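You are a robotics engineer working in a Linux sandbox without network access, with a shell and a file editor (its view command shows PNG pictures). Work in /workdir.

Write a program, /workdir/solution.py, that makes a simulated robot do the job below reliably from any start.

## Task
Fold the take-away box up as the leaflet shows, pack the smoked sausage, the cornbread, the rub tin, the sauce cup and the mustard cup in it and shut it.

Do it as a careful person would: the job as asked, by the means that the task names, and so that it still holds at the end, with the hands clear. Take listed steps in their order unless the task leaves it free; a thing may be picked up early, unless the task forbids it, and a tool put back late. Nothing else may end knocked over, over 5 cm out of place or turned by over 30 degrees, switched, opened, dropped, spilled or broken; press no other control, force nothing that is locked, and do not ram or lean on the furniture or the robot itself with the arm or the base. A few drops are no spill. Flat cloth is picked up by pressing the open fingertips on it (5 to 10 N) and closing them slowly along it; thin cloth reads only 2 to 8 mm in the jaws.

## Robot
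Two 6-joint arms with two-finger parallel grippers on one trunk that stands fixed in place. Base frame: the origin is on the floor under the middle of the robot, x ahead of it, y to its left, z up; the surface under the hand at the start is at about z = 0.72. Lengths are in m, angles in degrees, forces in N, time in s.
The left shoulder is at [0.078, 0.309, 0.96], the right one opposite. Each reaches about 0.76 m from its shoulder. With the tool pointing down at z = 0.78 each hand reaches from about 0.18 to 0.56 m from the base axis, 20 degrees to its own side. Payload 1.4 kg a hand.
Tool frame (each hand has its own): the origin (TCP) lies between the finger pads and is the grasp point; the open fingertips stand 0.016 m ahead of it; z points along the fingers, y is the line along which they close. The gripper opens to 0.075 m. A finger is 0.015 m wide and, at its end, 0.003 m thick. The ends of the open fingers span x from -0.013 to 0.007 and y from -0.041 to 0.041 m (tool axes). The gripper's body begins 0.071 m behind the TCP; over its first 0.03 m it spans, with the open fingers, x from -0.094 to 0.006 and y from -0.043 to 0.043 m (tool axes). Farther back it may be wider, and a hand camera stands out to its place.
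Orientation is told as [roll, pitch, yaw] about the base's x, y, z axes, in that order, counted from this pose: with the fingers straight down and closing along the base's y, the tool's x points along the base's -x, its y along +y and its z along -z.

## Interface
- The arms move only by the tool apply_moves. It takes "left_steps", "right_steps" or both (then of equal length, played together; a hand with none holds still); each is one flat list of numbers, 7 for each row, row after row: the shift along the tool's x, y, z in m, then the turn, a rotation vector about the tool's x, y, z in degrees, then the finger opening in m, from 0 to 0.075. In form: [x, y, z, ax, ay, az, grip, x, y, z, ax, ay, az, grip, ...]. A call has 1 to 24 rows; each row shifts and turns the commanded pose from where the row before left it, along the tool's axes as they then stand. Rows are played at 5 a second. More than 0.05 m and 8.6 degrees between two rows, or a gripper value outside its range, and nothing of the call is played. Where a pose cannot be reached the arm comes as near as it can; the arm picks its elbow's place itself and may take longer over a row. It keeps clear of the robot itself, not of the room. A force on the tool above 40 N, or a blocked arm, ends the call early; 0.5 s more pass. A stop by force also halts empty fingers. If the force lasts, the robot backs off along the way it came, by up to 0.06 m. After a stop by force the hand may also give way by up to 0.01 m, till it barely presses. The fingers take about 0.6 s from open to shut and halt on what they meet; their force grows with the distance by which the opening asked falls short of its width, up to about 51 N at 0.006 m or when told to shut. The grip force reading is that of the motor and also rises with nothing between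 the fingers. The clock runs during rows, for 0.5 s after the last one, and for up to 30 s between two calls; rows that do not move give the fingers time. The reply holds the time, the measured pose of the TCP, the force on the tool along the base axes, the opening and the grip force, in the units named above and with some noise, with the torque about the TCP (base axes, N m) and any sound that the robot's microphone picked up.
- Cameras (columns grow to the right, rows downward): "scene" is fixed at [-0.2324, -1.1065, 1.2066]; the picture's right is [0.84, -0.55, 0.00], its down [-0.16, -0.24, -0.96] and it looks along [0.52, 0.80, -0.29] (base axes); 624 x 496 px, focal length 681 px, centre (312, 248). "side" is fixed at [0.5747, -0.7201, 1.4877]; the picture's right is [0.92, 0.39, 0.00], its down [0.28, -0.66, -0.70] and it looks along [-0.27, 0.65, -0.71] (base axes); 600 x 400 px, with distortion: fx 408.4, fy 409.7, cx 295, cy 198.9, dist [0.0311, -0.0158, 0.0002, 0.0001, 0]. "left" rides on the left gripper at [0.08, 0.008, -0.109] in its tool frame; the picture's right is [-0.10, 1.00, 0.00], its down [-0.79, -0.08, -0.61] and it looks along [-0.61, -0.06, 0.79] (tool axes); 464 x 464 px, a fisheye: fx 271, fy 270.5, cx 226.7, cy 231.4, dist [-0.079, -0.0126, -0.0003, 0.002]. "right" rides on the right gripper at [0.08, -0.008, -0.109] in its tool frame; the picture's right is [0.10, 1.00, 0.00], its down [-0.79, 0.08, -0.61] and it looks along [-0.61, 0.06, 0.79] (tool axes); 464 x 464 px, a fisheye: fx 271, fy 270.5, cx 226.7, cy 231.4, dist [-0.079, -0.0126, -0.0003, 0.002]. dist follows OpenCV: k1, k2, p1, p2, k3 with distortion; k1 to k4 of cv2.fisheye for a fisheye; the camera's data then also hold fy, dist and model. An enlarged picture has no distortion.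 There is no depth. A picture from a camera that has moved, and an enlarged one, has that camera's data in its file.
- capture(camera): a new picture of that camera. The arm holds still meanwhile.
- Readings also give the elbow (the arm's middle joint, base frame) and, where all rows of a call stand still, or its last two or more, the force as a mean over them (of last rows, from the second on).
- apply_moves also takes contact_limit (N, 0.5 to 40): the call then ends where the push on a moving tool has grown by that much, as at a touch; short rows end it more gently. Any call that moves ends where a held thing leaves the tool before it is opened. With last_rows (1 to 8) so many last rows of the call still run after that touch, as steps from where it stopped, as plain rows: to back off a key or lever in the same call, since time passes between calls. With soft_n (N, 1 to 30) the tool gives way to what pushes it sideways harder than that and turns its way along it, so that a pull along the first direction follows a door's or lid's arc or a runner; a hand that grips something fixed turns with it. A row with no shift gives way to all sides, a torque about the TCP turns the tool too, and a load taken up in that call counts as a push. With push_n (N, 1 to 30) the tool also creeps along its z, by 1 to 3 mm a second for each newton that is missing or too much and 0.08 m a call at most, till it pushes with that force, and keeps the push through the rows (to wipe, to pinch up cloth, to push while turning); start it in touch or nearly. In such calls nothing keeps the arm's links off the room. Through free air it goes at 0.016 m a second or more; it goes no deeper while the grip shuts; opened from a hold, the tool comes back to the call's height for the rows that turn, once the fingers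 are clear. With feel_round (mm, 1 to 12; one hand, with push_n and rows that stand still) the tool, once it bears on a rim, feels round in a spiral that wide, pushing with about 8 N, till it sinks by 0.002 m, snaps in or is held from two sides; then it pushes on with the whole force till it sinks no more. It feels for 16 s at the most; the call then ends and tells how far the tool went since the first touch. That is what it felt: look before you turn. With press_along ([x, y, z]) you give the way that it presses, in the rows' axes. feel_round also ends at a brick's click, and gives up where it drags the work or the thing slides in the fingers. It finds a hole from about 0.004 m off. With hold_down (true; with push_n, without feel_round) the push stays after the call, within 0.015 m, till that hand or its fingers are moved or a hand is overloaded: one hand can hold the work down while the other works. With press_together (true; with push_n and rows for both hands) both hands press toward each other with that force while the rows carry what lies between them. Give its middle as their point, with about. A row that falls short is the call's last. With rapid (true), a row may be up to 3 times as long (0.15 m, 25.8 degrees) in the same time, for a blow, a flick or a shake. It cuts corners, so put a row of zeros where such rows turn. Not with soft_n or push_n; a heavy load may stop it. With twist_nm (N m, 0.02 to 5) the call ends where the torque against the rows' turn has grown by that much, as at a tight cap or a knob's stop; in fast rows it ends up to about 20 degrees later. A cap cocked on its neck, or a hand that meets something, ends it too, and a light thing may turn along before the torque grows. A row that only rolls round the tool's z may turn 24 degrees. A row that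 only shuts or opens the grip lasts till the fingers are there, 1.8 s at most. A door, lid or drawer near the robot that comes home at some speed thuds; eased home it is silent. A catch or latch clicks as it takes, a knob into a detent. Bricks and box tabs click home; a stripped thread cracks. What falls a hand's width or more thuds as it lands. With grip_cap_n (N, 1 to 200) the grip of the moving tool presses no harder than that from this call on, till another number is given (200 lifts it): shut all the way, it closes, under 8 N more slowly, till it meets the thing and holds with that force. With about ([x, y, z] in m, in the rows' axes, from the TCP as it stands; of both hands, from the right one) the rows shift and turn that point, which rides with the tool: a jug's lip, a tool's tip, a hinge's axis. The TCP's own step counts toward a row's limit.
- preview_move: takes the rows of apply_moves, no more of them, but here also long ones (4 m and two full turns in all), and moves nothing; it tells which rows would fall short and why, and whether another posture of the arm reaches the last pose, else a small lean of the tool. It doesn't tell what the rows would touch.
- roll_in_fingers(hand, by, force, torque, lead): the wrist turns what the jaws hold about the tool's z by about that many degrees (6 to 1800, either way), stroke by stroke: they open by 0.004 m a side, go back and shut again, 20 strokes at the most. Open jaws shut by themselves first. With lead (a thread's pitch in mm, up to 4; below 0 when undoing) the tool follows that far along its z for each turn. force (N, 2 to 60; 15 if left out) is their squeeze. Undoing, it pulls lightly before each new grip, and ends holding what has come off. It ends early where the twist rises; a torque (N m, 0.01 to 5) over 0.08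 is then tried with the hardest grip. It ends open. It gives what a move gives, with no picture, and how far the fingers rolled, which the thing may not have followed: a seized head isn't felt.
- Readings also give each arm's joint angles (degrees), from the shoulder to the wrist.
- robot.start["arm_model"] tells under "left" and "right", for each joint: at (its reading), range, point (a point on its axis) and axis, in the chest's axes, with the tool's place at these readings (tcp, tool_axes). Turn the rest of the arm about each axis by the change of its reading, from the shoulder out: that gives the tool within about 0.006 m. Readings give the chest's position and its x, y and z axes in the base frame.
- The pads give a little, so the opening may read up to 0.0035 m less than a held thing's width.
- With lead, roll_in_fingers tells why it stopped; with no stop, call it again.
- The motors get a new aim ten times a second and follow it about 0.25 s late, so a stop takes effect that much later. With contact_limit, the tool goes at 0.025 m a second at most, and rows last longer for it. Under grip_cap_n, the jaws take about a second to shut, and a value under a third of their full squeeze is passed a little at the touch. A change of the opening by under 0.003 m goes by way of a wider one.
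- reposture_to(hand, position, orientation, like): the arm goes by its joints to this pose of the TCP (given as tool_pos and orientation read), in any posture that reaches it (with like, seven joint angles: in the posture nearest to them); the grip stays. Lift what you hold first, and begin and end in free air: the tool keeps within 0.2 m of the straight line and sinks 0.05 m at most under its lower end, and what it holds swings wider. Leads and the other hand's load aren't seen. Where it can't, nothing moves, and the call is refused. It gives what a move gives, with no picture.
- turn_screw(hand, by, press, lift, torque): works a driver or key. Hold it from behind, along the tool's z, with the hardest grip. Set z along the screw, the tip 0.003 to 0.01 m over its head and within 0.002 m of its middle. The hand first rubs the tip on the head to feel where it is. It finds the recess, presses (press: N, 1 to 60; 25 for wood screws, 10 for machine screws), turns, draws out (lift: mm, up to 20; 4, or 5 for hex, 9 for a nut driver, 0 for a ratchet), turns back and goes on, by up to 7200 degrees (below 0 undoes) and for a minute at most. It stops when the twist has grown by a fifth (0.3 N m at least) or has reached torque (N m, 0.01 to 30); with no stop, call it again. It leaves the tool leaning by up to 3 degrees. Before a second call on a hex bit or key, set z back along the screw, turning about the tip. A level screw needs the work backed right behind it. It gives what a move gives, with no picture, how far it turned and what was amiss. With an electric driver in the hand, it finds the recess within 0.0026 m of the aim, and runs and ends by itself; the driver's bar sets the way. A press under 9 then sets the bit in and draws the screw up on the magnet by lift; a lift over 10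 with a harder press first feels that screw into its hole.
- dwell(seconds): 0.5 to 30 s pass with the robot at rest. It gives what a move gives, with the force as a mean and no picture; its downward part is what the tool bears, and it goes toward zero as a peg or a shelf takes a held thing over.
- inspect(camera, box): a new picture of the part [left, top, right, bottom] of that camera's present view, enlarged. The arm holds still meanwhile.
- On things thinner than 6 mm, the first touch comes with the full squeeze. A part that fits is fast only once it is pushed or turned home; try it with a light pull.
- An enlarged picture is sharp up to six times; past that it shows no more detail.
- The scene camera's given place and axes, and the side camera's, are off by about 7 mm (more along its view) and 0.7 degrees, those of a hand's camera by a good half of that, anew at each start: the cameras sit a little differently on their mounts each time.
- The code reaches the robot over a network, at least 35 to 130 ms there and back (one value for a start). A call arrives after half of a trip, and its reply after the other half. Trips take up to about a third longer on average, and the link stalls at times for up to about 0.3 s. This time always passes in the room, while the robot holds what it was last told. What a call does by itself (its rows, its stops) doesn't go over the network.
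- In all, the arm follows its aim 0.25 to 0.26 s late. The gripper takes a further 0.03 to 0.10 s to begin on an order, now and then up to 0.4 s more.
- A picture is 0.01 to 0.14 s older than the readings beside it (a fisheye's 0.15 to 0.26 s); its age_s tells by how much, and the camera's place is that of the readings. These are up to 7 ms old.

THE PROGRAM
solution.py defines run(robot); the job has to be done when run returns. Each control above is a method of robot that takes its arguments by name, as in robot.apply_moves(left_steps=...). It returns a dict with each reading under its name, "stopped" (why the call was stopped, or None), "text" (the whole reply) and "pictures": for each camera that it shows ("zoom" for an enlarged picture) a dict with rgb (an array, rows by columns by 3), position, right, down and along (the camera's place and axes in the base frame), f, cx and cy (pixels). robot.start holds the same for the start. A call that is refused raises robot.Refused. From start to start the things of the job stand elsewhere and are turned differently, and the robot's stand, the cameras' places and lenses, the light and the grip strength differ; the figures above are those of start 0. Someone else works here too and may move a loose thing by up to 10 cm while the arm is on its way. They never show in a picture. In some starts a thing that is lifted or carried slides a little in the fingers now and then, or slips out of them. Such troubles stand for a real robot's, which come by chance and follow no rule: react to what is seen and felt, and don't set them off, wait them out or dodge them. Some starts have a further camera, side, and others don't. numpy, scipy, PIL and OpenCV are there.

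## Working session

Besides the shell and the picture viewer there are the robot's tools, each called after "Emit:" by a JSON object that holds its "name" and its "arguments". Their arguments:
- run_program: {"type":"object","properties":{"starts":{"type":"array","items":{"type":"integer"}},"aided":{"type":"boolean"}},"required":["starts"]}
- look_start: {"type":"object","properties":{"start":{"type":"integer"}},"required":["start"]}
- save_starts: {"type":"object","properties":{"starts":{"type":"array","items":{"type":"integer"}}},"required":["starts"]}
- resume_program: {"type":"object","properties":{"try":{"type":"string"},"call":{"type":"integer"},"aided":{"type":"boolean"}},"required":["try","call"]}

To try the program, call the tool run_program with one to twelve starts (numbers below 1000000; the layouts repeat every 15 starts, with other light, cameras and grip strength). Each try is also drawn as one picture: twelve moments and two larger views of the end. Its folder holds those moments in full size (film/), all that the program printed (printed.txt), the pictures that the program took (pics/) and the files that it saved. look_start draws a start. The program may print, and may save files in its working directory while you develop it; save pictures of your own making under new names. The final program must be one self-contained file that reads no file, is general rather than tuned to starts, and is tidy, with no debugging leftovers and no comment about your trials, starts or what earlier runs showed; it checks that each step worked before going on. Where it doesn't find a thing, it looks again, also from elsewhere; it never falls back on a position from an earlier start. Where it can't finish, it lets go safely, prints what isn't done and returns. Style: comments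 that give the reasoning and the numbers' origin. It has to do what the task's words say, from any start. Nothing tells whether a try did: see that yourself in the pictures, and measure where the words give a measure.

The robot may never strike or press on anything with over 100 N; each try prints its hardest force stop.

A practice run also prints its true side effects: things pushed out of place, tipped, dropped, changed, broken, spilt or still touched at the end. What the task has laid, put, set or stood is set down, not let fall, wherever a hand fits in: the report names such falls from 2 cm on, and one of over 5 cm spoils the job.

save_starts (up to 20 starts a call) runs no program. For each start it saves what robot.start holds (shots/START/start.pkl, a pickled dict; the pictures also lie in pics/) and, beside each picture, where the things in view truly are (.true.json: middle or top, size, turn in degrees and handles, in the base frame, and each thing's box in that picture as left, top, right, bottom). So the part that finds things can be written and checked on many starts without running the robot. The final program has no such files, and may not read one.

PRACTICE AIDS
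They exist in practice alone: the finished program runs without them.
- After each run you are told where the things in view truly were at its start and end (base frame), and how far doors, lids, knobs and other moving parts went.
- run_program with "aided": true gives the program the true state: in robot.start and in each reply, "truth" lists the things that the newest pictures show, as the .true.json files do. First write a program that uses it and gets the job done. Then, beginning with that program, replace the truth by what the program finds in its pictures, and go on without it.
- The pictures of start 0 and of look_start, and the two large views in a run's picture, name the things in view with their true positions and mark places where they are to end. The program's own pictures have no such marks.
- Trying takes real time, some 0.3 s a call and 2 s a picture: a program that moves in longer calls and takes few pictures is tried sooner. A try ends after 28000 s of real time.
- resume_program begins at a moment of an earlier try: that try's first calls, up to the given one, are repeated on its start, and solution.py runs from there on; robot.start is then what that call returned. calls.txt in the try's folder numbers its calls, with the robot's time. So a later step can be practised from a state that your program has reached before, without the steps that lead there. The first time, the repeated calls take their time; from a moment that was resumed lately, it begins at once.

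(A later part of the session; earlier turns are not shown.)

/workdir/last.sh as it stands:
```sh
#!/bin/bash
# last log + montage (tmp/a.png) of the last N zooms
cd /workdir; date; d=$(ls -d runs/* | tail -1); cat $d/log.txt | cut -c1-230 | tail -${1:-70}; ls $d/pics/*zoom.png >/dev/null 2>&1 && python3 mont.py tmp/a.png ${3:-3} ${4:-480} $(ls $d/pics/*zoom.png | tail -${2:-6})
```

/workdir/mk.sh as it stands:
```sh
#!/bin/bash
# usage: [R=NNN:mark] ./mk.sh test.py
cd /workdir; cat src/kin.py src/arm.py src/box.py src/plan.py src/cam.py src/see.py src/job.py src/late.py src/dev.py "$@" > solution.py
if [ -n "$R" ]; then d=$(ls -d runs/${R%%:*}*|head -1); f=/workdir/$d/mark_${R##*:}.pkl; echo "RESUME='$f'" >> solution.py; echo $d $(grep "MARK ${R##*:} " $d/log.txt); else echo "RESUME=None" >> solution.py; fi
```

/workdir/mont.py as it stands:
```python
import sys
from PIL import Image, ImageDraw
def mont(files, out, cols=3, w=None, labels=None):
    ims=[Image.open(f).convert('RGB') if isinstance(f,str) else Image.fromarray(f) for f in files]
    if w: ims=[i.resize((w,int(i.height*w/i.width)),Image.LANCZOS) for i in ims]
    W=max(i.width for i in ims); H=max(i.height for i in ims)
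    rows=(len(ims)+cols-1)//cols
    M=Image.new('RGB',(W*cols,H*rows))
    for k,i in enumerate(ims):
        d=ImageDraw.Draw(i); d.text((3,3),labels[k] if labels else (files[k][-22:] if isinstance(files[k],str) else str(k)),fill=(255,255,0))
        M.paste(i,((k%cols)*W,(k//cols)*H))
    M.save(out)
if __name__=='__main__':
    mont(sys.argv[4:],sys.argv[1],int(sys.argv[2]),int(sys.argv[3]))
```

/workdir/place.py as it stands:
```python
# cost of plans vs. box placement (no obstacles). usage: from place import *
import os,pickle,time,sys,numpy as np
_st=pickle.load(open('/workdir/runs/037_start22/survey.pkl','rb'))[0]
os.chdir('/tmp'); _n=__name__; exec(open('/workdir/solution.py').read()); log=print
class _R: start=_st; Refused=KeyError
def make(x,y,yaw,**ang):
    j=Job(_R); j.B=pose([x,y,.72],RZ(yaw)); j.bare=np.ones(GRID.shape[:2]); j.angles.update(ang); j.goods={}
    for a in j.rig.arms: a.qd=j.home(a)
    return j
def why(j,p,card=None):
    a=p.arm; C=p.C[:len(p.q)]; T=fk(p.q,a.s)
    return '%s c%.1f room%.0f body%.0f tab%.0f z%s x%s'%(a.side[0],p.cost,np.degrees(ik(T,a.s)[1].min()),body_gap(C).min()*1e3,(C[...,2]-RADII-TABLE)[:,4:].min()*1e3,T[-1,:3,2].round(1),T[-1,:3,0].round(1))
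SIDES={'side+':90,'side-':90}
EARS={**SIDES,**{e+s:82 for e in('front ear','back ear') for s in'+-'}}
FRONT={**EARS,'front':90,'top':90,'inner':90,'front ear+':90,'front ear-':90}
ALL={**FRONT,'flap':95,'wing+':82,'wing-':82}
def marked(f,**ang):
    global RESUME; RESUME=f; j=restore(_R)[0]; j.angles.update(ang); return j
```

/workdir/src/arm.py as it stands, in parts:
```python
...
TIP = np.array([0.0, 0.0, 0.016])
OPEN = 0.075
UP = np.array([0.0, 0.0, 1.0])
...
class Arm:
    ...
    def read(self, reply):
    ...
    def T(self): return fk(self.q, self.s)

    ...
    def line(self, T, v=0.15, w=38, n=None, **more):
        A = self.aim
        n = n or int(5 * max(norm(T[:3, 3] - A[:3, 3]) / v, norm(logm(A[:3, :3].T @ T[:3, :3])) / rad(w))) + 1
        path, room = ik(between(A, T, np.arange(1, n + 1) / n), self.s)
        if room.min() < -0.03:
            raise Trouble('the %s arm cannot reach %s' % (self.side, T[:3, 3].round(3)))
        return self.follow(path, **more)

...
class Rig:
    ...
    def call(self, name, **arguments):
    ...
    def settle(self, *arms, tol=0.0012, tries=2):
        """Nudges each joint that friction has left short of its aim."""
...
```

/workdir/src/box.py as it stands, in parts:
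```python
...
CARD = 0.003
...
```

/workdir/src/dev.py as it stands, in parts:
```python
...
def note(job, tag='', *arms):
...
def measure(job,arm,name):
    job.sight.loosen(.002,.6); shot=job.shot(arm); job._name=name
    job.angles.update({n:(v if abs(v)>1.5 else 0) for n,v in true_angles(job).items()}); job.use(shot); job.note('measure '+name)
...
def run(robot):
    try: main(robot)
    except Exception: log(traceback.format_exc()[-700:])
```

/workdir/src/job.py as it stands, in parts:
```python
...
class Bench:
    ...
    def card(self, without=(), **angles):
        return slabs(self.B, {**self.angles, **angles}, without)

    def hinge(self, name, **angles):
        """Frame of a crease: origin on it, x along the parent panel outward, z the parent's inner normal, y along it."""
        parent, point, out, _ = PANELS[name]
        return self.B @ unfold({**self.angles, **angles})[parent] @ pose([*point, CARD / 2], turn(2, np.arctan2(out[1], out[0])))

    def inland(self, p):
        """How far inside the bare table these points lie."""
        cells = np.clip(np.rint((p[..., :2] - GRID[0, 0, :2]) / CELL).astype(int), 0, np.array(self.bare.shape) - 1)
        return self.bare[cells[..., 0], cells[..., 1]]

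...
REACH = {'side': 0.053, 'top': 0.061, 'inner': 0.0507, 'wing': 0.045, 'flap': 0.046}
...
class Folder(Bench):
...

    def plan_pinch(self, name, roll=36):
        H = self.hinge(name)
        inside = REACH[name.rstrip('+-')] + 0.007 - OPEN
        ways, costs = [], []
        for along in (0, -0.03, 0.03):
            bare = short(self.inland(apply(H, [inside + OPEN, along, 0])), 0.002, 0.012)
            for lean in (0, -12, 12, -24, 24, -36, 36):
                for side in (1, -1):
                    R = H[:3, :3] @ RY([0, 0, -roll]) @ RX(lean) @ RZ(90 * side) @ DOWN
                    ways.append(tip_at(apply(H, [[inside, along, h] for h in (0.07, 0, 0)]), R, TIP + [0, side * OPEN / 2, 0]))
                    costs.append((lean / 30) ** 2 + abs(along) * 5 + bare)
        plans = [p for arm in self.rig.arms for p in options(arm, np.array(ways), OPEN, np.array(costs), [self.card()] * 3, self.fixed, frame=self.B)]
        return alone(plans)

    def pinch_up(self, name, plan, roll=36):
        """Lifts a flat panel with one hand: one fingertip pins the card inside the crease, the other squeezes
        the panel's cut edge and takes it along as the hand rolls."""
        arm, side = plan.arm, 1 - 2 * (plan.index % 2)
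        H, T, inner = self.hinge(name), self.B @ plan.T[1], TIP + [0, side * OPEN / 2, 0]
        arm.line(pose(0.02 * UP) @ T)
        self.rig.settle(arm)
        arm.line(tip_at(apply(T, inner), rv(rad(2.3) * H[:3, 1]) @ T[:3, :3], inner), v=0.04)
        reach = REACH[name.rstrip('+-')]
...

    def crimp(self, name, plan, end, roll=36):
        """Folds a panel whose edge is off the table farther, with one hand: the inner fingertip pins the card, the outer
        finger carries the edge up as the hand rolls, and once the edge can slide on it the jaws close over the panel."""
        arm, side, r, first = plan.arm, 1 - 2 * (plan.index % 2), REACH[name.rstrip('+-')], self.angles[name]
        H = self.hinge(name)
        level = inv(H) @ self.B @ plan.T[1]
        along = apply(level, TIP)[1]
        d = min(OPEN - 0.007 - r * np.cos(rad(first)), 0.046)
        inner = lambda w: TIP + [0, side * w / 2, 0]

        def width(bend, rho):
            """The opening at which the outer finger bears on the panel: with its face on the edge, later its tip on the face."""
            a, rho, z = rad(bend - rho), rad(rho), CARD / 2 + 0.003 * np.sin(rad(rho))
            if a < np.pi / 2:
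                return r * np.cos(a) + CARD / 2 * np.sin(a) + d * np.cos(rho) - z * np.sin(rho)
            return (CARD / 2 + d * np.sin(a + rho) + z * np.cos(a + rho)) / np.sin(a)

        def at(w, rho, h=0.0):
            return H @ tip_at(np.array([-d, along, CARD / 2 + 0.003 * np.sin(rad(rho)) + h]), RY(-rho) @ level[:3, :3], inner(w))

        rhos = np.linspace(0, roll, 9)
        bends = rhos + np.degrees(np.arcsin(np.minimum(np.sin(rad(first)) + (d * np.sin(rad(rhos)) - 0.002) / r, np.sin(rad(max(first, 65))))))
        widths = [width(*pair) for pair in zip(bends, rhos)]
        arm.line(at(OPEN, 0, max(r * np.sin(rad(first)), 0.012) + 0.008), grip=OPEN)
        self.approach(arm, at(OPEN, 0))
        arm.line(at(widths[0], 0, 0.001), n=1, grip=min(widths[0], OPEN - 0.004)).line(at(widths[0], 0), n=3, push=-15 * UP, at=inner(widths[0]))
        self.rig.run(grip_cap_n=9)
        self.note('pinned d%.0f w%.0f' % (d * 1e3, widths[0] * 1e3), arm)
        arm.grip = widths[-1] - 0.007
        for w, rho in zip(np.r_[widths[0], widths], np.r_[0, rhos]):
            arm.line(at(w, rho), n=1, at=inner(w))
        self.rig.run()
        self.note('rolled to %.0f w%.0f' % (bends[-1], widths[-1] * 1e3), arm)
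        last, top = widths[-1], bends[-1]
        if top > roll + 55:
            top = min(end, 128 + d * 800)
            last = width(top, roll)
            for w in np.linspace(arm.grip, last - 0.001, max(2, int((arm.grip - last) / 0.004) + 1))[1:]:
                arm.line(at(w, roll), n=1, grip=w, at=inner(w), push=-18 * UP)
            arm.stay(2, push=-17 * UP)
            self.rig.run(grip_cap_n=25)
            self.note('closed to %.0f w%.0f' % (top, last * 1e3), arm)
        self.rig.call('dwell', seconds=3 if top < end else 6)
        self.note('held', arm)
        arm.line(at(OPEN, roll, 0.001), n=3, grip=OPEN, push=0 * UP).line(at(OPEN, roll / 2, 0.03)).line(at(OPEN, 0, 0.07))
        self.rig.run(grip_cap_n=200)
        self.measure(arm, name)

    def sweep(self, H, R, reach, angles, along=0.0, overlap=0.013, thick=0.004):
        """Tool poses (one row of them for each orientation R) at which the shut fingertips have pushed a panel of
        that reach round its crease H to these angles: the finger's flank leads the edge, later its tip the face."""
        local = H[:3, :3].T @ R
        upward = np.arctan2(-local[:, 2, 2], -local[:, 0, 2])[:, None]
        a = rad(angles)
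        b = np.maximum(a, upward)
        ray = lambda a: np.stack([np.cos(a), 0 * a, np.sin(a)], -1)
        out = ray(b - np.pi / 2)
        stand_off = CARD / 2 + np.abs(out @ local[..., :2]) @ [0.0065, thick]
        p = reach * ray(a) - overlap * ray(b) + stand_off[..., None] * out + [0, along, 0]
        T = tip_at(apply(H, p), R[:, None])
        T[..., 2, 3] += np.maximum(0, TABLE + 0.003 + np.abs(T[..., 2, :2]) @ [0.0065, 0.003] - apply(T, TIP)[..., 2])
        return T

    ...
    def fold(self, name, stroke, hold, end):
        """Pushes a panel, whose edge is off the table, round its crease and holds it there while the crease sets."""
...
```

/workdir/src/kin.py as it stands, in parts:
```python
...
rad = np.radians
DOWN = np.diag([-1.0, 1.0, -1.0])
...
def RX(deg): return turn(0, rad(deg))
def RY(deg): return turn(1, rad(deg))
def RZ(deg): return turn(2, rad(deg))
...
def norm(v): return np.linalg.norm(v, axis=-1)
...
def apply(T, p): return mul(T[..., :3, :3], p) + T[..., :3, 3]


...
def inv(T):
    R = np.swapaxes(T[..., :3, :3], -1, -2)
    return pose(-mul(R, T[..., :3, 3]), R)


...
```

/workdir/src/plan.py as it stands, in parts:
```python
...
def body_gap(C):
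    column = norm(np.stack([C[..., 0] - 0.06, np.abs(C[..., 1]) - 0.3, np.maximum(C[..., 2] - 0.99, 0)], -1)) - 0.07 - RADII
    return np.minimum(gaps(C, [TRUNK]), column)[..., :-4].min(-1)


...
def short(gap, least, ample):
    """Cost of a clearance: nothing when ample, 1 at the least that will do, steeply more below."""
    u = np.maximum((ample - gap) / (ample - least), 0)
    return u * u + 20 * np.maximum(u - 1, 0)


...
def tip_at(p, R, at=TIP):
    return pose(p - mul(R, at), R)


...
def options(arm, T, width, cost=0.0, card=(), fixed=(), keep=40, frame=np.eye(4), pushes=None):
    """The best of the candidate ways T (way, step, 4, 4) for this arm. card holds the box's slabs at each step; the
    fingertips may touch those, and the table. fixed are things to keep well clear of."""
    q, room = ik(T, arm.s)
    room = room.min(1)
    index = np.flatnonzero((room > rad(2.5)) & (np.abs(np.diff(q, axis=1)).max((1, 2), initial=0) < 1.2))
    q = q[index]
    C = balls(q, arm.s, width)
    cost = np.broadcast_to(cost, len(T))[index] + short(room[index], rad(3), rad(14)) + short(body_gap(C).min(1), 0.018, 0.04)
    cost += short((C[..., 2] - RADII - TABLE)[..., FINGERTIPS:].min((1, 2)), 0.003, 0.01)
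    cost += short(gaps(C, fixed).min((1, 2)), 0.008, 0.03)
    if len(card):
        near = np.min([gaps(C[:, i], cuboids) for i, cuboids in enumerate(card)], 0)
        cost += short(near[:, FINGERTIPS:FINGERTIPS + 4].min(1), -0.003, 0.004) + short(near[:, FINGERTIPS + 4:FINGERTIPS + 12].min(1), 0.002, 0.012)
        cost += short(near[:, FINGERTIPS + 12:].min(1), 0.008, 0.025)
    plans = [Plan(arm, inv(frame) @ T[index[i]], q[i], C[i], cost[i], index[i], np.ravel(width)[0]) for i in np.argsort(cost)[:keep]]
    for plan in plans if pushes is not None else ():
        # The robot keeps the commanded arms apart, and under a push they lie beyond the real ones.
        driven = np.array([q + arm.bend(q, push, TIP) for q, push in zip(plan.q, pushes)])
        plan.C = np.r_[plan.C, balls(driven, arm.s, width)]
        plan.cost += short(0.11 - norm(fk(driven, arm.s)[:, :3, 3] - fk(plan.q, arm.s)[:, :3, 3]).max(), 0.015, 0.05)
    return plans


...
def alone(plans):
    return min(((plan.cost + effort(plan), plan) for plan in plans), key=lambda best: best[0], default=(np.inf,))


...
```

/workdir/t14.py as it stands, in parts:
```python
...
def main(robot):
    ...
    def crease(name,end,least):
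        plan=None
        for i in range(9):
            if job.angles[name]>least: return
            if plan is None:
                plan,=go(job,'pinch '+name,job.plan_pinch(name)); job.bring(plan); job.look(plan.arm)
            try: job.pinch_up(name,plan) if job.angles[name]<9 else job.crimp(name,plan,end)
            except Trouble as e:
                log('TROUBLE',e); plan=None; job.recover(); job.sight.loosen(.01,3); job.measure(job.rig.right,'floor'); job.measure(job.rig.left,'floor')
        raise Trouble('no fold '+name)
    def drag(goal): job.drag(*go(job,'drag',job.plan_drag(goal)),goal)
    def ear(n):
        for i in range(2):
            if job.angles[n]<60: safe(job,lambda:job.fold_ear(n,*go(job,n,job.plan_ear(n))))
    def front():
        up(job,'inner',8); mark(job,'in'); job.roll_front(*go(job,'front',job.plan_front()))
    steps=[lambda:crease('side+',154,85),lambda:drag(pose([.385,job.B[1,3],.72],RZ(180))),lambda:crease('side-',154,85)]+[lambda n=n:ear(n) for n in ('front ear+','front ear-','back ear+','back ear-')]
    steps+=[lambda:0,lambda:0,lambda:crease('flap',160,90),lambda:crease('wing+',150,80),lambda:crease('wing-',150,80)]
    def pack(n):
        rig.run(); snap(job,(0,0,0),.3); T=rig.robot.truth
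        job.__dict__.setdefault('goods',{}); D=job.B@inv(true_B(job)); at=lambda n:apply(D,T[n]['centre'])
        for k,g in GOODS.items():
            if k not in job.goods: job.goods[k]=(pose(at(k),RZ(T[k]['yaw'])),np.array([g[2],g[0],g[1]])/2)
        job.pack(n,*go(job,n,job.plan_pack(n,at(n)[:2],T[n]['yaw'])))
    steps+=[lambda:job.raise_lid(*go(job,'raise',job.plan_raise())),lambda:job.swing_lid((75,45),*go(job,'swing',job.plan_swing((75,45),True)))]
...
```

```bash
cd /workdir && ./last.sh
```

```text
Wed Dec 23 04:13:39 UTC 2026
368 t646 rolled to 101 w48 r 65,214,6/97,214,30 e 1,2,-1 F 2,0,16 w41 g0 | wing+=104 
369 t648 closed to 150 w19 r 70,213,6/83,213,16 e 9,1,1 F -1,-1,17 w17 g1 | wing+=134 
370 t655 held r 69,213,6/82,213,16 e 8,1,1 F 2,-1,17 w17 g1 |  
373 t658 measure wing+ | wing+=79 
377 t664 pinned d46 w63 r 55,212,3/119,213,5 e 5,1,1 F 4,-2,23 w64 g0 |  
378 t671 rolled to 115 w46 r 55,213,6/86,213,29 e 1,1,-1 F 1,0,16 w38 g0 | wing+=122 
379 t673 closed to 150 w24 r 59,213,6/75,213,19 e 7,1,1 F 1,-1,17 w21 g0 | wing+=149 
380 t680 held r 60,213,5/77,213,19 e 8,1,1 F 0,-1,19 w22 g0 | wing+=145 
383 t683 measure wing+ | wing+=84 
MARK s11 383
PLAN pinch wing- 0.11 [('r', 0.0)]
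391 t694 closed r -140,235,0/-88,235,3 e -2,-7,1 F 2,-2,9 w53 g1 | wing-=2 
393 t701 shut r -139,235,-1/-90,236,2 e -0,0,-1 F -1,1,16 w50 g14 |  | dB 2,-0 -1
394 t704 rolled r -122,234,23/-90,234,2 e 4,-1,-4 F -3,0,10 w38 g0 | wing-=8 
  look r 11 0.55 [-4. -2.  1.] [-0.1  0.2  0.3]
398 t708 measure wing- |  | dB 2,0 -0
403 t716 closed r -139,239,-0/-88,240,2 e -2,-2,1 F -0,0,8 w51 g4 | wing-=9 
405 t723 shut r -138,239,-1/-89,239,1 e 0,-1,-1 F -0,-0,16 w50 g11 |  
406 t726 rolled r -125,239,23/-91,239,1 e 2,-1,-4 F -4,-1,12 w41 g14 | wing-=42 
  look r 13 0.72 [-6. -1.  1.] [-0.3  0.3  0.4]
411 t734 measure wing- | wing-=19 | dB 2,0 0
415 t740 pinned d26 w69 r -143,239,2/-74,239,1 e -2,-3,-1 F -2,-1,16 w69 g0 |  
416 t747 rolled to 74 w55 r -108,240,28/-70,240,1 e 5,-2,-7 F -5,0,8 w47 g0 |  | dB 6,0 -1
417 t751 held r -108,239,28/-70,239,1 e 5,-3,-6 F -4,-0,8 w47 g0 |  
  look r 10 0.53 [ 2. -8. -0.] [ 0.  -0.1  2.6]
420 t755 measure wing- |  
424 t761 pinned d26 w69 r -143,240,3/-74,241,2 e -3,-1,-1 F -2,-1,16 w69 g0 |  
425 t765 rolled to 75 w55 r -108,242,28/-70,241,1 e 5,-0,-7 F -5,0,8 w47 g0 |  
426 t768 held r -107,241,28/-69,241,1 e 5,-1,-7 F -5,1,8 w47 g0 |  
  look r 11 0.58 [-13.  -9.   1.] [-0.1  0.2  3. ]
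429 t772 measure wing- |  | dB 2,0 -1
433 t778 pinned d26 w69 r -140,237,3/-71,237,2 e 1,-5,-1 F -1,-1,14 w69 g0 |  
434 t781 rolled to 75 w55 r -108,238,28/-69,237,1 e 5,-4,-7 F -4,1,9 w47 g0 |  
435 t785 held r -108,237,28/-69,237,1 e 5,-5,-6 F -3,0,8 w47 g0 |  
  look r 10 0.53 [ -0. -11.  -0.] [ 0.  -0.   3.4]
438 t789 measure wing- |  
442 t794 pinned d26 w69 r -144,239,3/-74,239,2 e -3,-3,-0 F -2,-2,17 w70 g0 |  
443 t798 rolled to 75 w55 r -109,242,28/-71,242,1 e 3,0,-7 F -5,1,8 w47 g0 |  | dB -2,1 0
444 t802 held r -109,241,29/-71,241,1 e 3,-1,-6 F -5,1,9 w47 g0 |  
  look r 13 0.62 [  1. -11.  -0.] [ 0.  -0.   3.3]
447 t806 measure wing- |  
451 t811 pinned d26 w69 r -142,240,3/-73,241,2 e -2,-2,-1 F -0,-1,16 w69 g0 | wing-=17 
452 t815 rolled to 75 w55 r -108,242,28/-70,242,1 e 5,0,-6 F -4,1,8 w47 g0 | wing-=16 | dB 2,0 0
453 t818 held r -108,243,28/-69,242,1 e 5,1,-6 F -4,1,7 w47 g0 |  
  look r 10 0.50 [  0. -11.  -0.] [0.  0.  3.4]
456 t822 measure wing- |  
460 t828 pinned d25 w69 r -143,240,3/-74,240,2 e -2,-2,-0 F -3,-2,17 w69 g0 | wing-=13 
461 t832 rolled to 69 w56 r -109,241,29/-69,241,0 e 6,-1,-7 F -4,2,8 w49 g0 | wing-=15 
462 t835 held r -109,240,29/-69,240,1 e 6,-2,-6 F -5,1,9 w49 g0 | backE-=77 
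  look r 10 0.50 [ -1. -14.  -0.] [ 0.1 -0.   4.2]
465 t839 measure wing- |  | dB 2,0 -1
469 t845 pinned d25 w69 r -147,241,3/-78,241,1 e -6,-1,-1 F -1,-1,16 w69 g0 | wing-=0 
470 t848 rolled to 69 w57 r -112,241,29/-72,241,1 e 3,-1,-6 F -5,1,9 w49 g0 |  | dB 2,0 0
471 t852 held r -112,240,30/-72,240,1 e 3,-2,-6 F -4,1,8 w49 g0 |  
  look r 10 0.48 [ -1. -11.   0.] [-0.2  0.1  4. ]
474 t856 measure wing- | wing-=8 
Traceback (most recent call last):
  File "solution.py", line 1506, in run
    try: main(robot)
         ~~~~^^^^^^^
  File "solution.py", line 1552, in main
    steps[i]()
    ~~~~~~~~^^
  File "solution.py", line 1542, in <lambda>
    steps+=[lambda:0,lambda:0,lambda:crease('flap',160,90),lambda:crease('wing+',150,80),lambda:crease('wing-',150,80)]
                                                                                                ~~~~~~^^^^^^^^^^^^^^^^
  File "solution.py", line 1534, in crease
    raise Trouble('no fold '+name)
<run_path>.Trouble: no fold wing-
```

```bash
cd /workdir && head -75 runs/047_start22/log.txt | grep -v "look"
```

```text
MARK s8 267
MARK s9 267
PLAN pinch flap 0.84 [('r', 0.72)]
275 t438 closed r 5,358,0/5,300,2 e 5,3,1 F 1,0,16 w58 g10 |  | dB -0,3 0
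277 t445 shut r 5,359,1/5,300,3 e 0,1,0 F -4,1,13 w58 g9 |  
278 t448 rolled r 5,337,26/5,304,4 e -0,-4,-1 F 1,-0,16 w40 g0 | flap=11 
282 t453 measure flap |  
286 t458 pinned d23 w69 r 1,358,4/1,290,3 e 1,3,0 F -2,4,21 w69 g0 |  
287 t466 rolled to 62 w59 r 1,330,35/2,290,5 e 1,-1,-2 F -0,1,16 w50 g3 | flap=58 | dB 0,-4 0
288 t470 held r 1,330,36/1,290,4 e 1,-1,-2 F 1,1,15 w51 g0 | flap=27 
291 t473 measure flap |  
295 t479 pinned d27 w70 r 1,354,3/2,286,3 e 2,2,-0 F -1,3,23 w69 g0 |  
296 t487 rolled to 85 w51 r 1,324,34/2,287,5 e 1,2,-1 F -0,0,14 w47 g3 | flap=66 | dB 0,-6 0
297 t490 held r 0,324,33/1,289,5 e 1,3,-1 F -1,1,13 w45 g4 | flap=62 frontE-=80 | dB 0,-3 0
300 t494 measure flap | flap=33 
304 t500 pinned d29 w70 r 6,351,3/6,281,3 e 6,0,-0 F 0,3,25 w69 g0 |  
305 t507 rolled to 97 w45 r 5,310,28/6,278,5 e 5,-5,-2 F 1,0,16 w40 g0 | flap=99 
306 t509 closed to 152 w14 r 6,296,12/6,285,4 e 6,5,-0 F 1,2,18 w13 g2 | flap=130 
307 t513 held r 6,296,12/6,286,4 e 6,5,-1 F 1,2,18 w13 g1 |  
310 t516 measure flap | flap=74 
314 t522 pinned d46 w66 r 2,333,4/1,267,3 e 1,3,0 F -1,2,22 w65 g0 | frontE+=82 
315 t526 rolled to 110 w49 r 2,298,30/2,264,5 e 2,-3,-2 F -0,-2,14 w42 g0 | flap=116 | dB -1,2 0
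316 t528 closed to 160 w17 r 2,280,13/2,268,4 e 2,3,-1 F -1,0,19 w15 g0 | flap=157 
317 t535 held r 2,280,13/2,268,4 e 2,3,-1 F -1,2,17 w15 g0 |  
320 t539 measure flap | flap=93 
MARK s10 320
PLAN pinch wing+ 0.72 [('r', 0.61)]
328 t554 closed r 88,215,4/146,215,2 e 6,3,3 F 3,-1,21 w58 g12 |  | dB 4,1 0
330 t562 shut r 96,215,4/146,214,3 e 4,-0,1 F 2,-0,12 w51 g9 |  
331 t565 rolled r 100,217,5/131,217,27 e 3,1,-2 F 1,1,13 w37 g0 | wing+=14 
335 t570 measure wing+ |  
339 t575 pinned d24 w69 r 80,215,3/149,215,5 e 7,3,1 F 3,-2,23 w69 g0 |  
340 t582 rolled to 68 w57 r 83,215,5/122,215,35 e 7,3,-1 F 1,1,15 w49 g0 |  | dB -3,-1 0
341 t586 held r 84,215,5/122,215,35 e 7,3,-1 F 2,1,14 w49 g0 |  
344 t590 measure wing+ |  
348 t596 pinned d25 w69 r 76,214,3/145,214,5 e 3,2,1 F 4,-2,24 w69 g0 |  
349 t603 rolled to 69 w57 r 78,215,5/120,215,37 e 3,3,-0 F 1,0,16 w53 g3 | wing+=67 
350 t607 held r 81,213,5/119,214,35 e 5,2,-1 F 1,2,14 w48 g0 | wing+=30 | dB -4,-3 1
353 t611 measure wing+ |  
357 t616 pinned d29 w70 r 71,213,3/140,212,5 e 3,1,1 F 4,-1,26 w69 g0 |  
358 t624 rolled to 93 w47 r 79,214,6/113,214,32 e 9,2,0 F 2,0,14 w43 g3 | wing+=78 | dB -3,-2 0
359 t626 closed to 150 w14 r 83,213,13/104,213,32 e 20,1,13 F 1,-3,22 w28 g20 |  | dB -4,-2 2
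360 t632 held r 84,213,16/102,213,32 e 19,1,15 F 0,-3,23 w25 g21 | wing+=83 
363 t636 measure wing+ | wing+=46 | dB -4,-2 1
367 t642 pinned d37 w71 r 65,213,3/137,212,5 e 5,1,1 F 4,-2,23 w72 g0 |  
368 t646 rolled to 101 w48 r 65,214,6/97,214,30 e 1,2,-1 F 2,0,16 w41 g0 | wing+=104 
369 t648 closed to 150 w19 r 70,213,6/83,213,16 e 9,1,1 F -1,-1,17 w17 g1 | wing+=134 
370 t655 held r 69,213,6/82,213,16 e 8,1,1 F 2,-1,17 w17 g1 |  
373 t658 measure wing+ | wing+=79 
377 t664 pinned d46 w63 r 55,212,3/119,213,5 e 5,1,1 F 4,-2,23 w64 g0 |  
378 t671 rolled to 115 w46 r 55,213,6/86,213,29 e 1,1,-1 F 1,0,16 w38 g0 | wing+=122 
379 t673 closed to 150 w24 r 59,213,6/75,213,19 e 7,1,1 F 1,-1,17 w21 g0 | wing+=149 
380 t680 held r 60,213,5/77,213,19 e 8,1,1 F 0,-1,19 w22 g0 | wing+=145 
383 t683 measure wing+ | wing+=84 
MARK s11 383
PLAN pinch wing- 0.11 [('r', 0.0)]
391 t694 closed r -140,235,0/-88,235,3 e -2,-7,1 F 2,-2,9 w53 g1 | wing-=2 
393 t701 shut r -139,235,-1/-90,236,2 e -0,0,-1 F -1,1,16 w50 g14 |  | dB 2,-0 -1
394 t704 rolled r -122,234,23/-90,234,2 e 4,-1,-4 F -3,0,10 w38 g0 | wing-=8 
398 t708 measure wing- |  | dB 2,0 -0
403 t716 closed r -139,239,-0/-88,240,2 e -2,-2,1 F -0,0,8 w51 g4 | wing-=9 
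405 t723 shut r -138,239,-1/-89,239,1 e 0,-1,-1 F -0,-0,16 w50 g11 |  
406 t726 rolled r -125,239,23/-91,239,1 e 2,-1,-4 F -4,-1,12 w41 g14 | wing-=42 
411 t734 measure wing- | wing-=19 | dB 2,0 0
415 t740 pinned d26 w69 r -143,239,2/-74,239,1 e -2,-3,-1 F -2,-1,16 w69 g0 |  
416 t747 rolled to 74 w55 r -108,240,28/-70,240,1 e 5,-2,-7 F -5,0,8 w47 g0 |  | dB 6,0 -1
417 t751 held r -108,239,28/-70,239,1 e 5,-3,-6 F -4,-0,8 w47 g0 |  
420 t755 measure wing- |  
```

```bash
cd /workdir
python3 - <<'E'
s=open('src/job.py').read()
a=s.index("    def crimp(self"); b=s.index("    def sweep(self")
new='''    def crimp(self, name, plan, end, roll=36):
        """Folds a panel whose edge is off the table farther, with one hand: the inner fingertip pins the card, the outer
        finger carries the edge up as the hand rolls, and once the edge can slide on it the jaws close over the panel."""
        arm, side, r, first = plan.arm, 1 - 2 * (plan.index % 2), REACH[name.rstrip('+-')], self.angles[name]
        H = self.hinge(name)
        level = inv(H) @ self.B @ plan.T[1]
        along = apply(level, TIP)[1]
        placed = min(OPEN - 0.007 - r * np.cos(rad(first)), r + 0.004)
        d = placed - 0.005
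        inner = lambda w: TIP + [0, side * w / 2, 0]
        height = lambda rho: CARD / 2 + 0.003 * np.sin(rad(max(rho, 0)))

        def width(bend, rho):
            """The opening at which the outer finger bears on the panel: with its face on the edge, later its tip on the face."""
            a, z, rho = rad(bend - rho), height(rho), rad(rho)
            if a < np.pi / 2:
                return r * np.cos(a) + CARD / 2 * np.sin(a) + d * np.cos(rho) - z * np.sin(rho)
            return (CARD / 2 + d * np.sin(a + rho) + z * np.cos(a + rho)) / np.sin(a)

        def at(w, rho, h=0.0, d=d):
            return H @ tip_at(np.array([-d, along, height(rho) + h]), RY(-rho) @ level[:3, :3], inner(w))

        rhos = np.r_[-1, 1, np.linspace(4, roll, 8)]
        bends = rhos + np.degrees(np.arcsin(np.minimum(np.sin(rad(first)) + (d * np.sin(rad(rhos)) - 0.002) / r, np.sin(rad(max(first, 65))))))
        widths = [width(*pair) for pair in zip(bends, rhos)]
        arm.line(at(OPEN, -1, max(r * np.sin(rad(first)), 0.012) + 0.008, placed), grip=OPEN).line(at(OPEN, -1, 0.012, placed))
        if first < 30:
            self.rig.settle(arm)
        arm.line(at(OPEN, -1, 0, placed), v=0.05, push=-2 * UP, at=inner(OPEN))
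        # The jaws close on the edge before the pin presses, for its friction would hold them open.
        arm.grip = widths[0] - 0.002
        arm.line(at(arm.grip, -1, 0, placed), n=3).line(at(widths[0], -1), n=3, push=-15 * UP - 2 * H[:3, 0], at=inner(widths[0]))
        self.rig.run(grip_cap_n=12)
        self.note('pinned d%.0f w%.0f' % (d * 1e3, widths[0] * 1e3), arm)
        arm.grip = widths[-1] - 0.008
        for w, rho in zip(widths[1:], rhos[1:]):
            arm.line(at(w, rho), n=1, at=inner(w))
        self.rig.run()
        self.note('rolled to %.0f w%.0f' % (bends[-1], widths[-1] * 1e3), arm)
        if bends[-1] > roll + 54:
            # As far as the edge stays clear of the inner finger and the outer tip keeps a lever of 15 mm.
            A = rad(np.arange(roll + 90, end + 1))
            clear = d + (r * np.sin(A) - height(roll)) * np.tan(rad(roll)) + r * np.cos(A) > 0.001
            top = np.degrees(A[clear & (d * np.sin(rad(roll)) / np.sin(A - rad(roll)) > 0.012)].max(initial=A[0]))
            last = width(top, roll)
            for w in np.linspace(arm.grip, last, max(2, int((arm.grip - last) / 0.004) + 1))[1:]:
                arm.line(at(w, roll), n=1, grip=w, at=inner(w), push=-18 * UP)
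            self.rig.run(grip_cap_n=25)
            self.note('closed to %.0f w%.0f' % (top, last * 1e3), arm)
            if top > end - 15:
                self.rig.call('dwell', seconds=5)
                self.note('held', arm)
        arm.line(at(OPEN, roll, 0.002), n=3, grip=OPEN, push=0 * UP).line(at(OPEN, roll / 2, 0.03)).line(at(OPEN, 0, 0.07))
        self.rig.run(grip_cap_n=200)
        self.measure(arm, name)

'''
s=s[:a]+new+s[b:]
open('src/job.py','w').write(s)
s=open('t14.py').read()
s=s.replace("if job.angles[name]<9 else","if job.angles[name]<11 else")
s=s.replace("lambda:crease('flap',160,90),lambda:crease('wing+',150,80),lambda:crease('wing-',150,80)","lambda:crease('flap',162,90),lambda:crease('wing+',158,85),lambda:crease('wing-',158,85)")
s=s.replace("crease('side+',154,85)","crease('side+',165,90)").replace("crease('side-',154,85)","crease('side-',165,90)")
open('t14.py','w').write(s)
E
R=041_start22:s7 ./mk.sh t14.py
```

```text
runs/041_start22 MARK s7 266
```

Emit:
{"name": "resume_program", "arguments": {"try": "runs/041_start22", "call": 266, "aided": true}}

```text
start 22: the program ran to its end; ended at 673 s after 176 calls; force stops 1, the hardest at 40 N; side effects: none; picture: runs/048_start22/film.png
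truly, at the start (base frame, m): take-away box middle [0.418, -0.008, 0.721], turned -179.0 degrees; smoked sausage middle [0.302, 0.27, 0.739], turned -102.0 degrees; take-away box inside top [0.418, -0.009, 0.723], turned -179.0 degrees; cornbread middle [0.327, 0.388, 0.741], turned 168.0 degrees; rub tin middle [0.532, -0.447, 0.739], turned -91.0 degrees; sauce cup middle [0.362, -0.442, 0.742], turned -91.0 degrees; mustard cup middle [0.447, -0.445, 0.742], turned -91.0 degrees; take-away box right front ear middle [0.287, 0.104, 0.721], turned to -0.0 degrees (shut 90.0, open 0.0); take-away box right side middle [0.289, -0.011, 0.721], turned to 0.0 degrees (shut 90.0, open 0.0); take-away box front wall middle [0.415, 0.108, 0.721], turned to -0.0 degrees (shut 90.0, open 0.0); take-away box wall top middle [0.414, 0.138, 0.721], turned to -0.0 degrees (shut 90.0, open 0.0); take-away box inner wall middle [0.414, 0.167, 0.721], turned to -0.0 degrees (shut 90.0, open 0.0); sauce board middle [0.447, -0.445, 0.724], turned -91.0 degrees; take-away box right back ear middle [0.292, -0.126, 0.721], turned to 0.0 degrees (shut 90.0, open 0.0); take-away box left front ear middle [0.543, 0.11, 0.721], turned to -0.0 degrees (shut 90.0, open 0.0); take-away box back wall middle [0.42, -0.123, 0.721], turned to -0.0 degrees (shut 90.0, open 0.0)
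truly, at the end (base frame, m): take-away box middle [0.359, -0.018, 0.722], turned 177.0 degrees; smoked sausage middle [0.282, 0.284, 0.739], turned -109.0 degrees; take-away box inside top [0.359, -0.02, 0.723], turned 177.0 degrees; cornbread middle [0.322, 0.397, 0.741], turned 160.0 degrees; rub tin middle [0.532, -0.447, 0.739], turned -91.0 degrees; sauce cup middle [0.362, -0.442, 0.742], turned -91.0 degrees; mustard cup middle [0.447, -0.445, 0.742], turned -91.0 degrees; take-away box right lid wing middle [0.231, -0.242, 0.722], turned to 0.6 degrees (shut 90.0, open 0.0); take-away box lid middle [0.349, -0.244, 0.721], turned to 0.0 degrees (shut 90.0, open 0.0); take-away box right back ear middle [0.28, -0.104, 0.75], turned to 82.3 degrees (shut 90.0, open 0.0); take-away box lid flap middle [0.345, -0.325, 0.743], turned to 97.2 degrees (shut 90.0, open 0.0); take-away box back wall middle [0.354, -0.133, 0.722], turned to -0.0 degrees (shut 90.0, open 0.0); take-away box left front ear middle [0.438, 0.069, 0.751], turned to 80.3 degrees (shut 90.0, open 0.0); take-away box wall top middle [0.365, 0.128, 0.722], turned to -0.2 degrees (shut 90.0, open 0.0); take-away box inner wall middle [0.366, 0.157, 0.721], turned to 0.2 degrees (shut 90.0, open 0.0); take-away box front wall middle [0.364, 0.098, 0.722], turned to 0.0 degrees (shut 90.0, open 0.0)
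truly, parts that move: take-away box right front ear turns from 90 (shut) to 0 (open) degrees: -0 at the start, -0 to 82.8 on the way, 82.1 at the end; take-away box right side turns from 90 (shut) to 0 (open) degrees: 0 at the start, 0 to 0 on the way, 0 at the end; take-away box front wall turns from 90 (shut) to 0 (open) degrees: -0 at the start, -0 to 0.1 on the way, 0 at the end; take-away box wall top turns from 90 (shut) to 0 (open) degrees: -0 at the start, -0.3 to -0 on the way, -0.2 at the end; take-away box inner wall turns from 90 (shut) to 0 (open) degrees: -0 at the start, -0 to 0.3 on the way, 0.2 at the end; take-away box right back ear turns from 90 (shut) to 0 (open) degrees: 0 at the start, 0 to 83 on the way, 82.3 at the end; take-away box left front ear turns from 90 (shut) to 0 (open) degrees: -0 at the start, -0 to 81.1 on the way, 80.3 at the end; take-away box back wall turns from 90 (shut) to 0 (open) degrees: -0 at the start, -0.1 to -0 on the way, -0 at the end
```

```bash
cd /workdir && ./last.sh >/dev/null; grep -v "look" runs/048*/log.txt | cut -c1-170
```

```text
MARK s8 267
MARK s9 267
PLAN pinch flap 0.84 [('r', 0.72)]
275 t438 closed r 4,358,0/5,300,2 e 5,3,1 F -0,1,16 w58 g9 |  | dB -0,2 0
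277 t445 shut r 4,357,0/4,301,3 e -0,0,0 F -3,0,13 w56 g8 |  
278 t448 rolled r 4,337,26/5,306,4 e -0,-3,-2 F 1,-1,16 w38 g0 | flap=12 
282 t453 measure flap |  
286 t459 pinned d18 w64 r 3,356,2/3,289,3 e 3,-1,-0 F -0,1,19 w67 g0 |  
287 t462 rolled to 59 w55 r 4,331,34/4,292,4 e 4,-3,-2 F 0,1,16 w49 g2 | flap=64 | dB 0,-2 0
290 t466 measure flap | flap=29 | dB 0,-2 0
294 t471 pinned d23 w65 r -1,349,2/-1,285,3 e -1,-3,-0 F -1,1,22 w64 g6 |  | dB -0,2 0
295 t474 rolled to 83 w49 r -1,327,30/-1,296,5 e -1,4,-2 F -0,2,14 w40 g5 | flap=81 
298 t478 measure flap | flap=41 
299 t481 pinned d28 w66 r 5,341,0/5,276,3 e 5,-6,-1 F -1,0,22 w65 g7 | flap=44 
300 t484 rolled to 101 w42 r 5,301,24/6,274,5 e 5,-11,-3 F 1,-1,18 w33 g0 | flap=117 
301 t485 closed to 151 w14 r 6,290,12/6,279,4 e 6,-3,-1 F 1,-1,21 w13 g0 | flap=150 
302 t491 held r 6,290,12/6,279,4 e 6,-3,-1 F 0,0,20 w14 g0 |  
305 t495 measure flap | flap=87 
306 t498 pinned d45 w62 r 7,320,0/7,259,3 e 7,-6,-1 F 1,-0,23 w61 g5 |  | dB -0,3 0
307 t501 rolled to 123 w38 r 6,284,22/7,259,4 e 7,-9,-3 F 3,-0,18 w31 g0 | flap=143 
308 t502 closed to 162 w15 r 7,274,13/7,262,4 e 7,-3,-1 F 0,-1,20 w14 g0 | flap=164 | dB -0,2 0
309 t507 held r 7,273,12/7,262,4 e 7,-3,-1 F 0,0,20 w14 g0 |  
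312 t511 measure flap | flap=97 
MARK s10 312
PLAN pinch wing+ 0.75 [('r', 0.64)]
320 t527 closed r 86,217,3/156,217,1 e 9,5,2 F 5,-2,22 w71 g12 |  
TROUBLE a move fell short: right hand out of reach, approached as far as the arm can: row 3 (row 3: the arm would meet the robot's body; short by 0.003 m and 0.0 degrees)
STOP stopped in row 2 (right hand): the force on the tool passed its limit at 40 N (the readings are from after the stop); the commanded pose is now the measured one [('l
326 t532 measure floor |  | dB 3,2 -1
327 t532 measure floor |  
PLAN pinch wing+ 1.84 [('r', 1.8)]
335 t546 closed r 82,218,4/150,217,1 e 4,5,2 F 4,-3,20 w68 g12 |  
TROUBLE a move fell short: right hand out of reach, approached as far as the arm can: row 1 (row 1: the arm would meet the robot's body; short by 0.004 m and 1.0 degrees)
341 t552 measure floor |  | dB 2,1 0
342 t552 measure floor |  
PLAN pinch wing+ 5.58 [('r', 5.55)]
TROUBLE a move fell short: right hand out of reach, approached as far as the arm can: row 6 (row 6: the arm would meet the robot's body; short by 0.003 m and 1.0 degrees)
354 t563 measure floor |  
355 t563 measure floor |  
PLAN pinch wing+ 5.72 [('r', 5.68)]
363 t577 closed r 82,218,4/148,218,1 e 3,6,2 F 2,-2,20 w67 g8 |  
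TROUBLE a move fell short: right hand out of reach, approached as far as the arm can: row 1 (row 1: the arm would meet the robot's body; short by 0.006 m and 1.0 degrees)
369 t583 measure floor |  
370 t583 measure floor |  
PLAN pinch wing+ 23.07 [('r', 23.05)]
378 t597 closed r 84,220,4/149,219,1 e 5,7,2 F 3,-1,18 w65 g10 |  | dB 2,1 0
TROUBLE a move fell short: right hand out of reach, approached as far as the arm can: row 1 (row 1: the arm would meet the robot's body; short by 0.005 m and 1.0 degrees)
384 t603 measure floor |  | dB -2,1 1
385 t603 measure floor |  
PLAN pinch wing+ 4.88 [('r', 4.85)]
393 t616 closed r 84,218,4/151,217,1 e 6,5,2 F 3,-2,17 w67 g9 | frontE-=80 | dB 2,0 0
TROUBLE a move fell short: right hand out of reach, approached as far as the arm can: row 1 (row 1: the arm would meet the robot's body; short by 0.004 m and 1.0 degrees)
399 t623 measure floor |  
400 t623 measure floor |  
PLAN pinch wing+ 5.85 [('r', 5.82)]
407 t635 closed r 82,219,4/150,218,1 e 4,7,2 F 4,-0,18 w67 g10 |  
TROUBLE a move fell short: right hand out of reach, approached as far as the arm can: row 1 (row 1: the arm would meet the robot's body; short by 0.004 m and 0.0 degrees)
413 t641 measure floor |  | dB 1,2 0
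414 t641 measure floor |  
PLAN pinch wing+ 24.39 [('r', 24.36)]
422 t655 closed r 83,217,4/148,217,1 e 4,5,3 F 3,-2,16 w65 g11 |  | dB 2,0 0
TROUBLE a move fell short: right hand out of reach, approached as far as the arm can: row 2 (row 2: the arm would meet the robot's body; short by 0.003 m and 0.0 degrees)
428 t662 measure floor |  | dB -2,1 0
429 t662 measure floor |  
PLAN pinch wing+ 23.09 [('r', 23.07)]
TROUBLE a move fell short: right hand out of reach, approached as far as the arm can: row 6 (row 6: the arm would meet the robot's body; short by 0.003 m and 1.0 degrees)
441 t673 measure floor |  
442 t673 measure floor |  
Traceback (most recent call last):
  File "solution.py", line 1514, in run
    try: main(robot)
         ~~~~^^^^^^^
  File "solution.py", line 1560, in main
    steps[i]()
    ~~~~~~~~^^
  File "solution.py", line 1550, in <lambda>
    steps+=[lambda:0,lambda:0,lambda:crease('flap',162,90),lambda:crease('wing+',158,85),lambda:crease('wing-',158,85)]
                                                                  ~~~~~~^^^^^^^^^^^^^^^^
  File "solution.py", line 1542, in crease
    raise Trouble('no fold '+name)
<run_path>.Trouble: no fold wing+
```

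```bash
cd /workdir; python3 - <<'E'
s=open('src/plan.py').read()
s=s.replace("""        plan.cost += short(0.11 - norm(""","""        plan.cost += short(body_gap(plan.C[len(driven):]).min(), 0.012, 0.03)
        plan.cost += short(0.11 - norm(""")
open('src/plan.py','w').write(s)
s=open('src/job.py').read()
a=s.index("    def plan_pinch("); b=s.index("    def pinch_up(")
new='''    def plan_pinch(self, name, roll=36):
        H, r = self.hinge(name), REACH[name.rstrip('+-')]
        # The inner fingertip's place and the jaws' opening: over the panel, down, rolled, and at the end of the fold.
        inside, widths = r + 0.007 - OPEN, np.array([OPEN, OPEN, 0.06, 0.015])
        ways, costs = [], []
        for along in (0, -0.03, 0.03):
            bare = short(self.inland(apply(H, [inside + OPEN, along, 0])), 0.002, 0.012)
            spots = apply(H, [[inside, along, 0.07], [inside, along, 0], [inside + 0.01, along, 0], [-r * (name != 'inner'), along, 0]])
            for lean in (0, -12, 12, -24, 24, -36, 36):
                for side in (1, -1):
                    R = H[:3, :3] @ RY([0, 0, -roll, -roll]) @ RX(lean) @ RZ(90 * side) @ DOWN
                    ways.append(tip_at(spots, R, TIP + np.outer(widths, [0, side / 2, 0])))
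                    costs.append((lean / 30) ** 2 + abs(along) * 5 + bare)
        return alone([p for arm in self.rig.arms for p in options(arm, np.array(ways), widths, np.array(costs), [self.card([name])] * 4, self.fixed, 6,
                                                                  self.B, np.outer([0, 16, 16, 18], -UP))])

'''
s=s[:a]+new+s[b:]
open('src/job.py','w').write(s)
E
./mk.sh t14.py; cat > tmp/p6.py <<'E'
import sys; sys.path.insert(0,'/workdir')
from place import *
t=time.time()
for yaw in (155,180,205):
  for y in (0,.08):
    print('yaw',yaw,'y',y)
    for n,ang in (('side+',{}),('side-',{}),('inner',EARS),('flap',FRONT),('wing+',{**FRONT,'flap':95}),('wing-',{**FRONT,'flap':95})):
      print('  %-6s'%n,' '.join('%5.1f'%min(99,make(x,y,yaw,**ang).plan_pinch(n)[0]) for x in (.33,.36,.39,.42,.45,.48,.51,.56)))
print(time.time()-t)
E
python3 tmp/p6.py
```

```text
yaw 155 y 0
  side+    9.9   0.7   0.4   0.5   0.7   1.7   2.0  20.1
  side-    0.4   0.7   1.3  14.2  34.4  41.2  64.9  99.0
  inner    5.1   5.3   5.5   8.0  14.4  21.2  28.3  73.2
  flap    12.4   3.4   0.5   0.2   0.1   0.1   0.1   0.3
  wing+   99.0  99.0  72.5   7.1   0.3   0.1   0.1   0.3
  wing-   29.7   1.1   0.2   0.3   0.4   0.6   0.9  12.8
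yaw 155 y 0.08
  side+    2.8   0.5   0.9   1.3   6.2   9.0  26.4  99.0
  side-    0.8   6.1  11.8  31.2  38.9  63.4  99.0  99.0
  inner    5.0   5.2   5.6   9.6  16.0  22.7  29.8  42.3
  flap    12.4   3.6   0.6   0.3   0.1   0.2   0.3   0.7
  wing+   99.0  99.0  72.5   7.1   0.4   0.1   0.1   0.3
  wing-   31.1   0.9   0.1   0.1   0.3   0.5   0.8   9.1
yaw 180 y 0
  side+   86.9  19.9   0.7   0.9   2.2   4.1  99.0  99.0
  side-    6.0  24.0  41.7  53.9  99.0  99.0  99.0  99.0
  inner   19.8  13.2   5.0   5.1   5.3   5.6   7.3  14.8
  flap     0.1   0.1   0.1   0.1   0.1   0.2   0.4   1.0
  wing+   55.5   1.3   0.1   0.2   1.0  24.7  99.0  99.0
  wing-    0.9   1.3   6.3  12.3  45.3  99.0  99.0  99.0
yaw 180 y 0.08
  side+   86.7  20.4   0.4   0.7   1.2   2.2  99.0  99.0
  side-    0.9   9.9  15.9  40.6  99.0  99.0  99.0  99.0
  inner   23.2  16.2   5.0   5.1   5.2   5.5   5.8  13.0
  flap     0.1   0.1   0.1   0.1   0.2   0.3   0.5   1.7
  wing+   55.6   1.4   0.1   0.3   1.1   2.5  99.0  99.0
  wing-    0.7   1.0   3.2  10.1  48.7  99.0  99.0  99.0
yaw 205 y 0
  side+    9.9   0.7   0.4   0.5   0.7   1.7   2.0  20.1
  side-    0.4   0.7   1.3  14.2  34.4  41.2  64.9  99.0
  inner   36.2  29.9  15.3   5.7   4.9   4.9   5.1  23.0
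  flap     0.1   0.2   0.4   0.7   6.2  13.4  33.0  63.6
  wing+    0.3   0.9   9.7  99.0  99.0  99.0  99.0  99.0
  wing-   27.3  99.0  99.0  99.0  99.0  99.0  99.0  99.0
yaw 205 y 0.08
  side+    2.8   0.3   0.2   0.3   0.4   0.5   1.3   9.7
  side-    0.3   0.5   0.9   2.5  20.0  39.9  60.2  99.0
  inner   35.8  29.8  20.6   9.5   4.9   4.9   5.0   5.4
  flap     0.1   0.3   0.5   1.0   4.7  22.5  29.9  60.0
  wing+    1.6  56.0  58.8  99.0  99.0  99.0  99.0  99.0
  wing-   82.6  90.6  99.0  99.0  99.0  99.0  99.0  99.0
4.048657655715942
```

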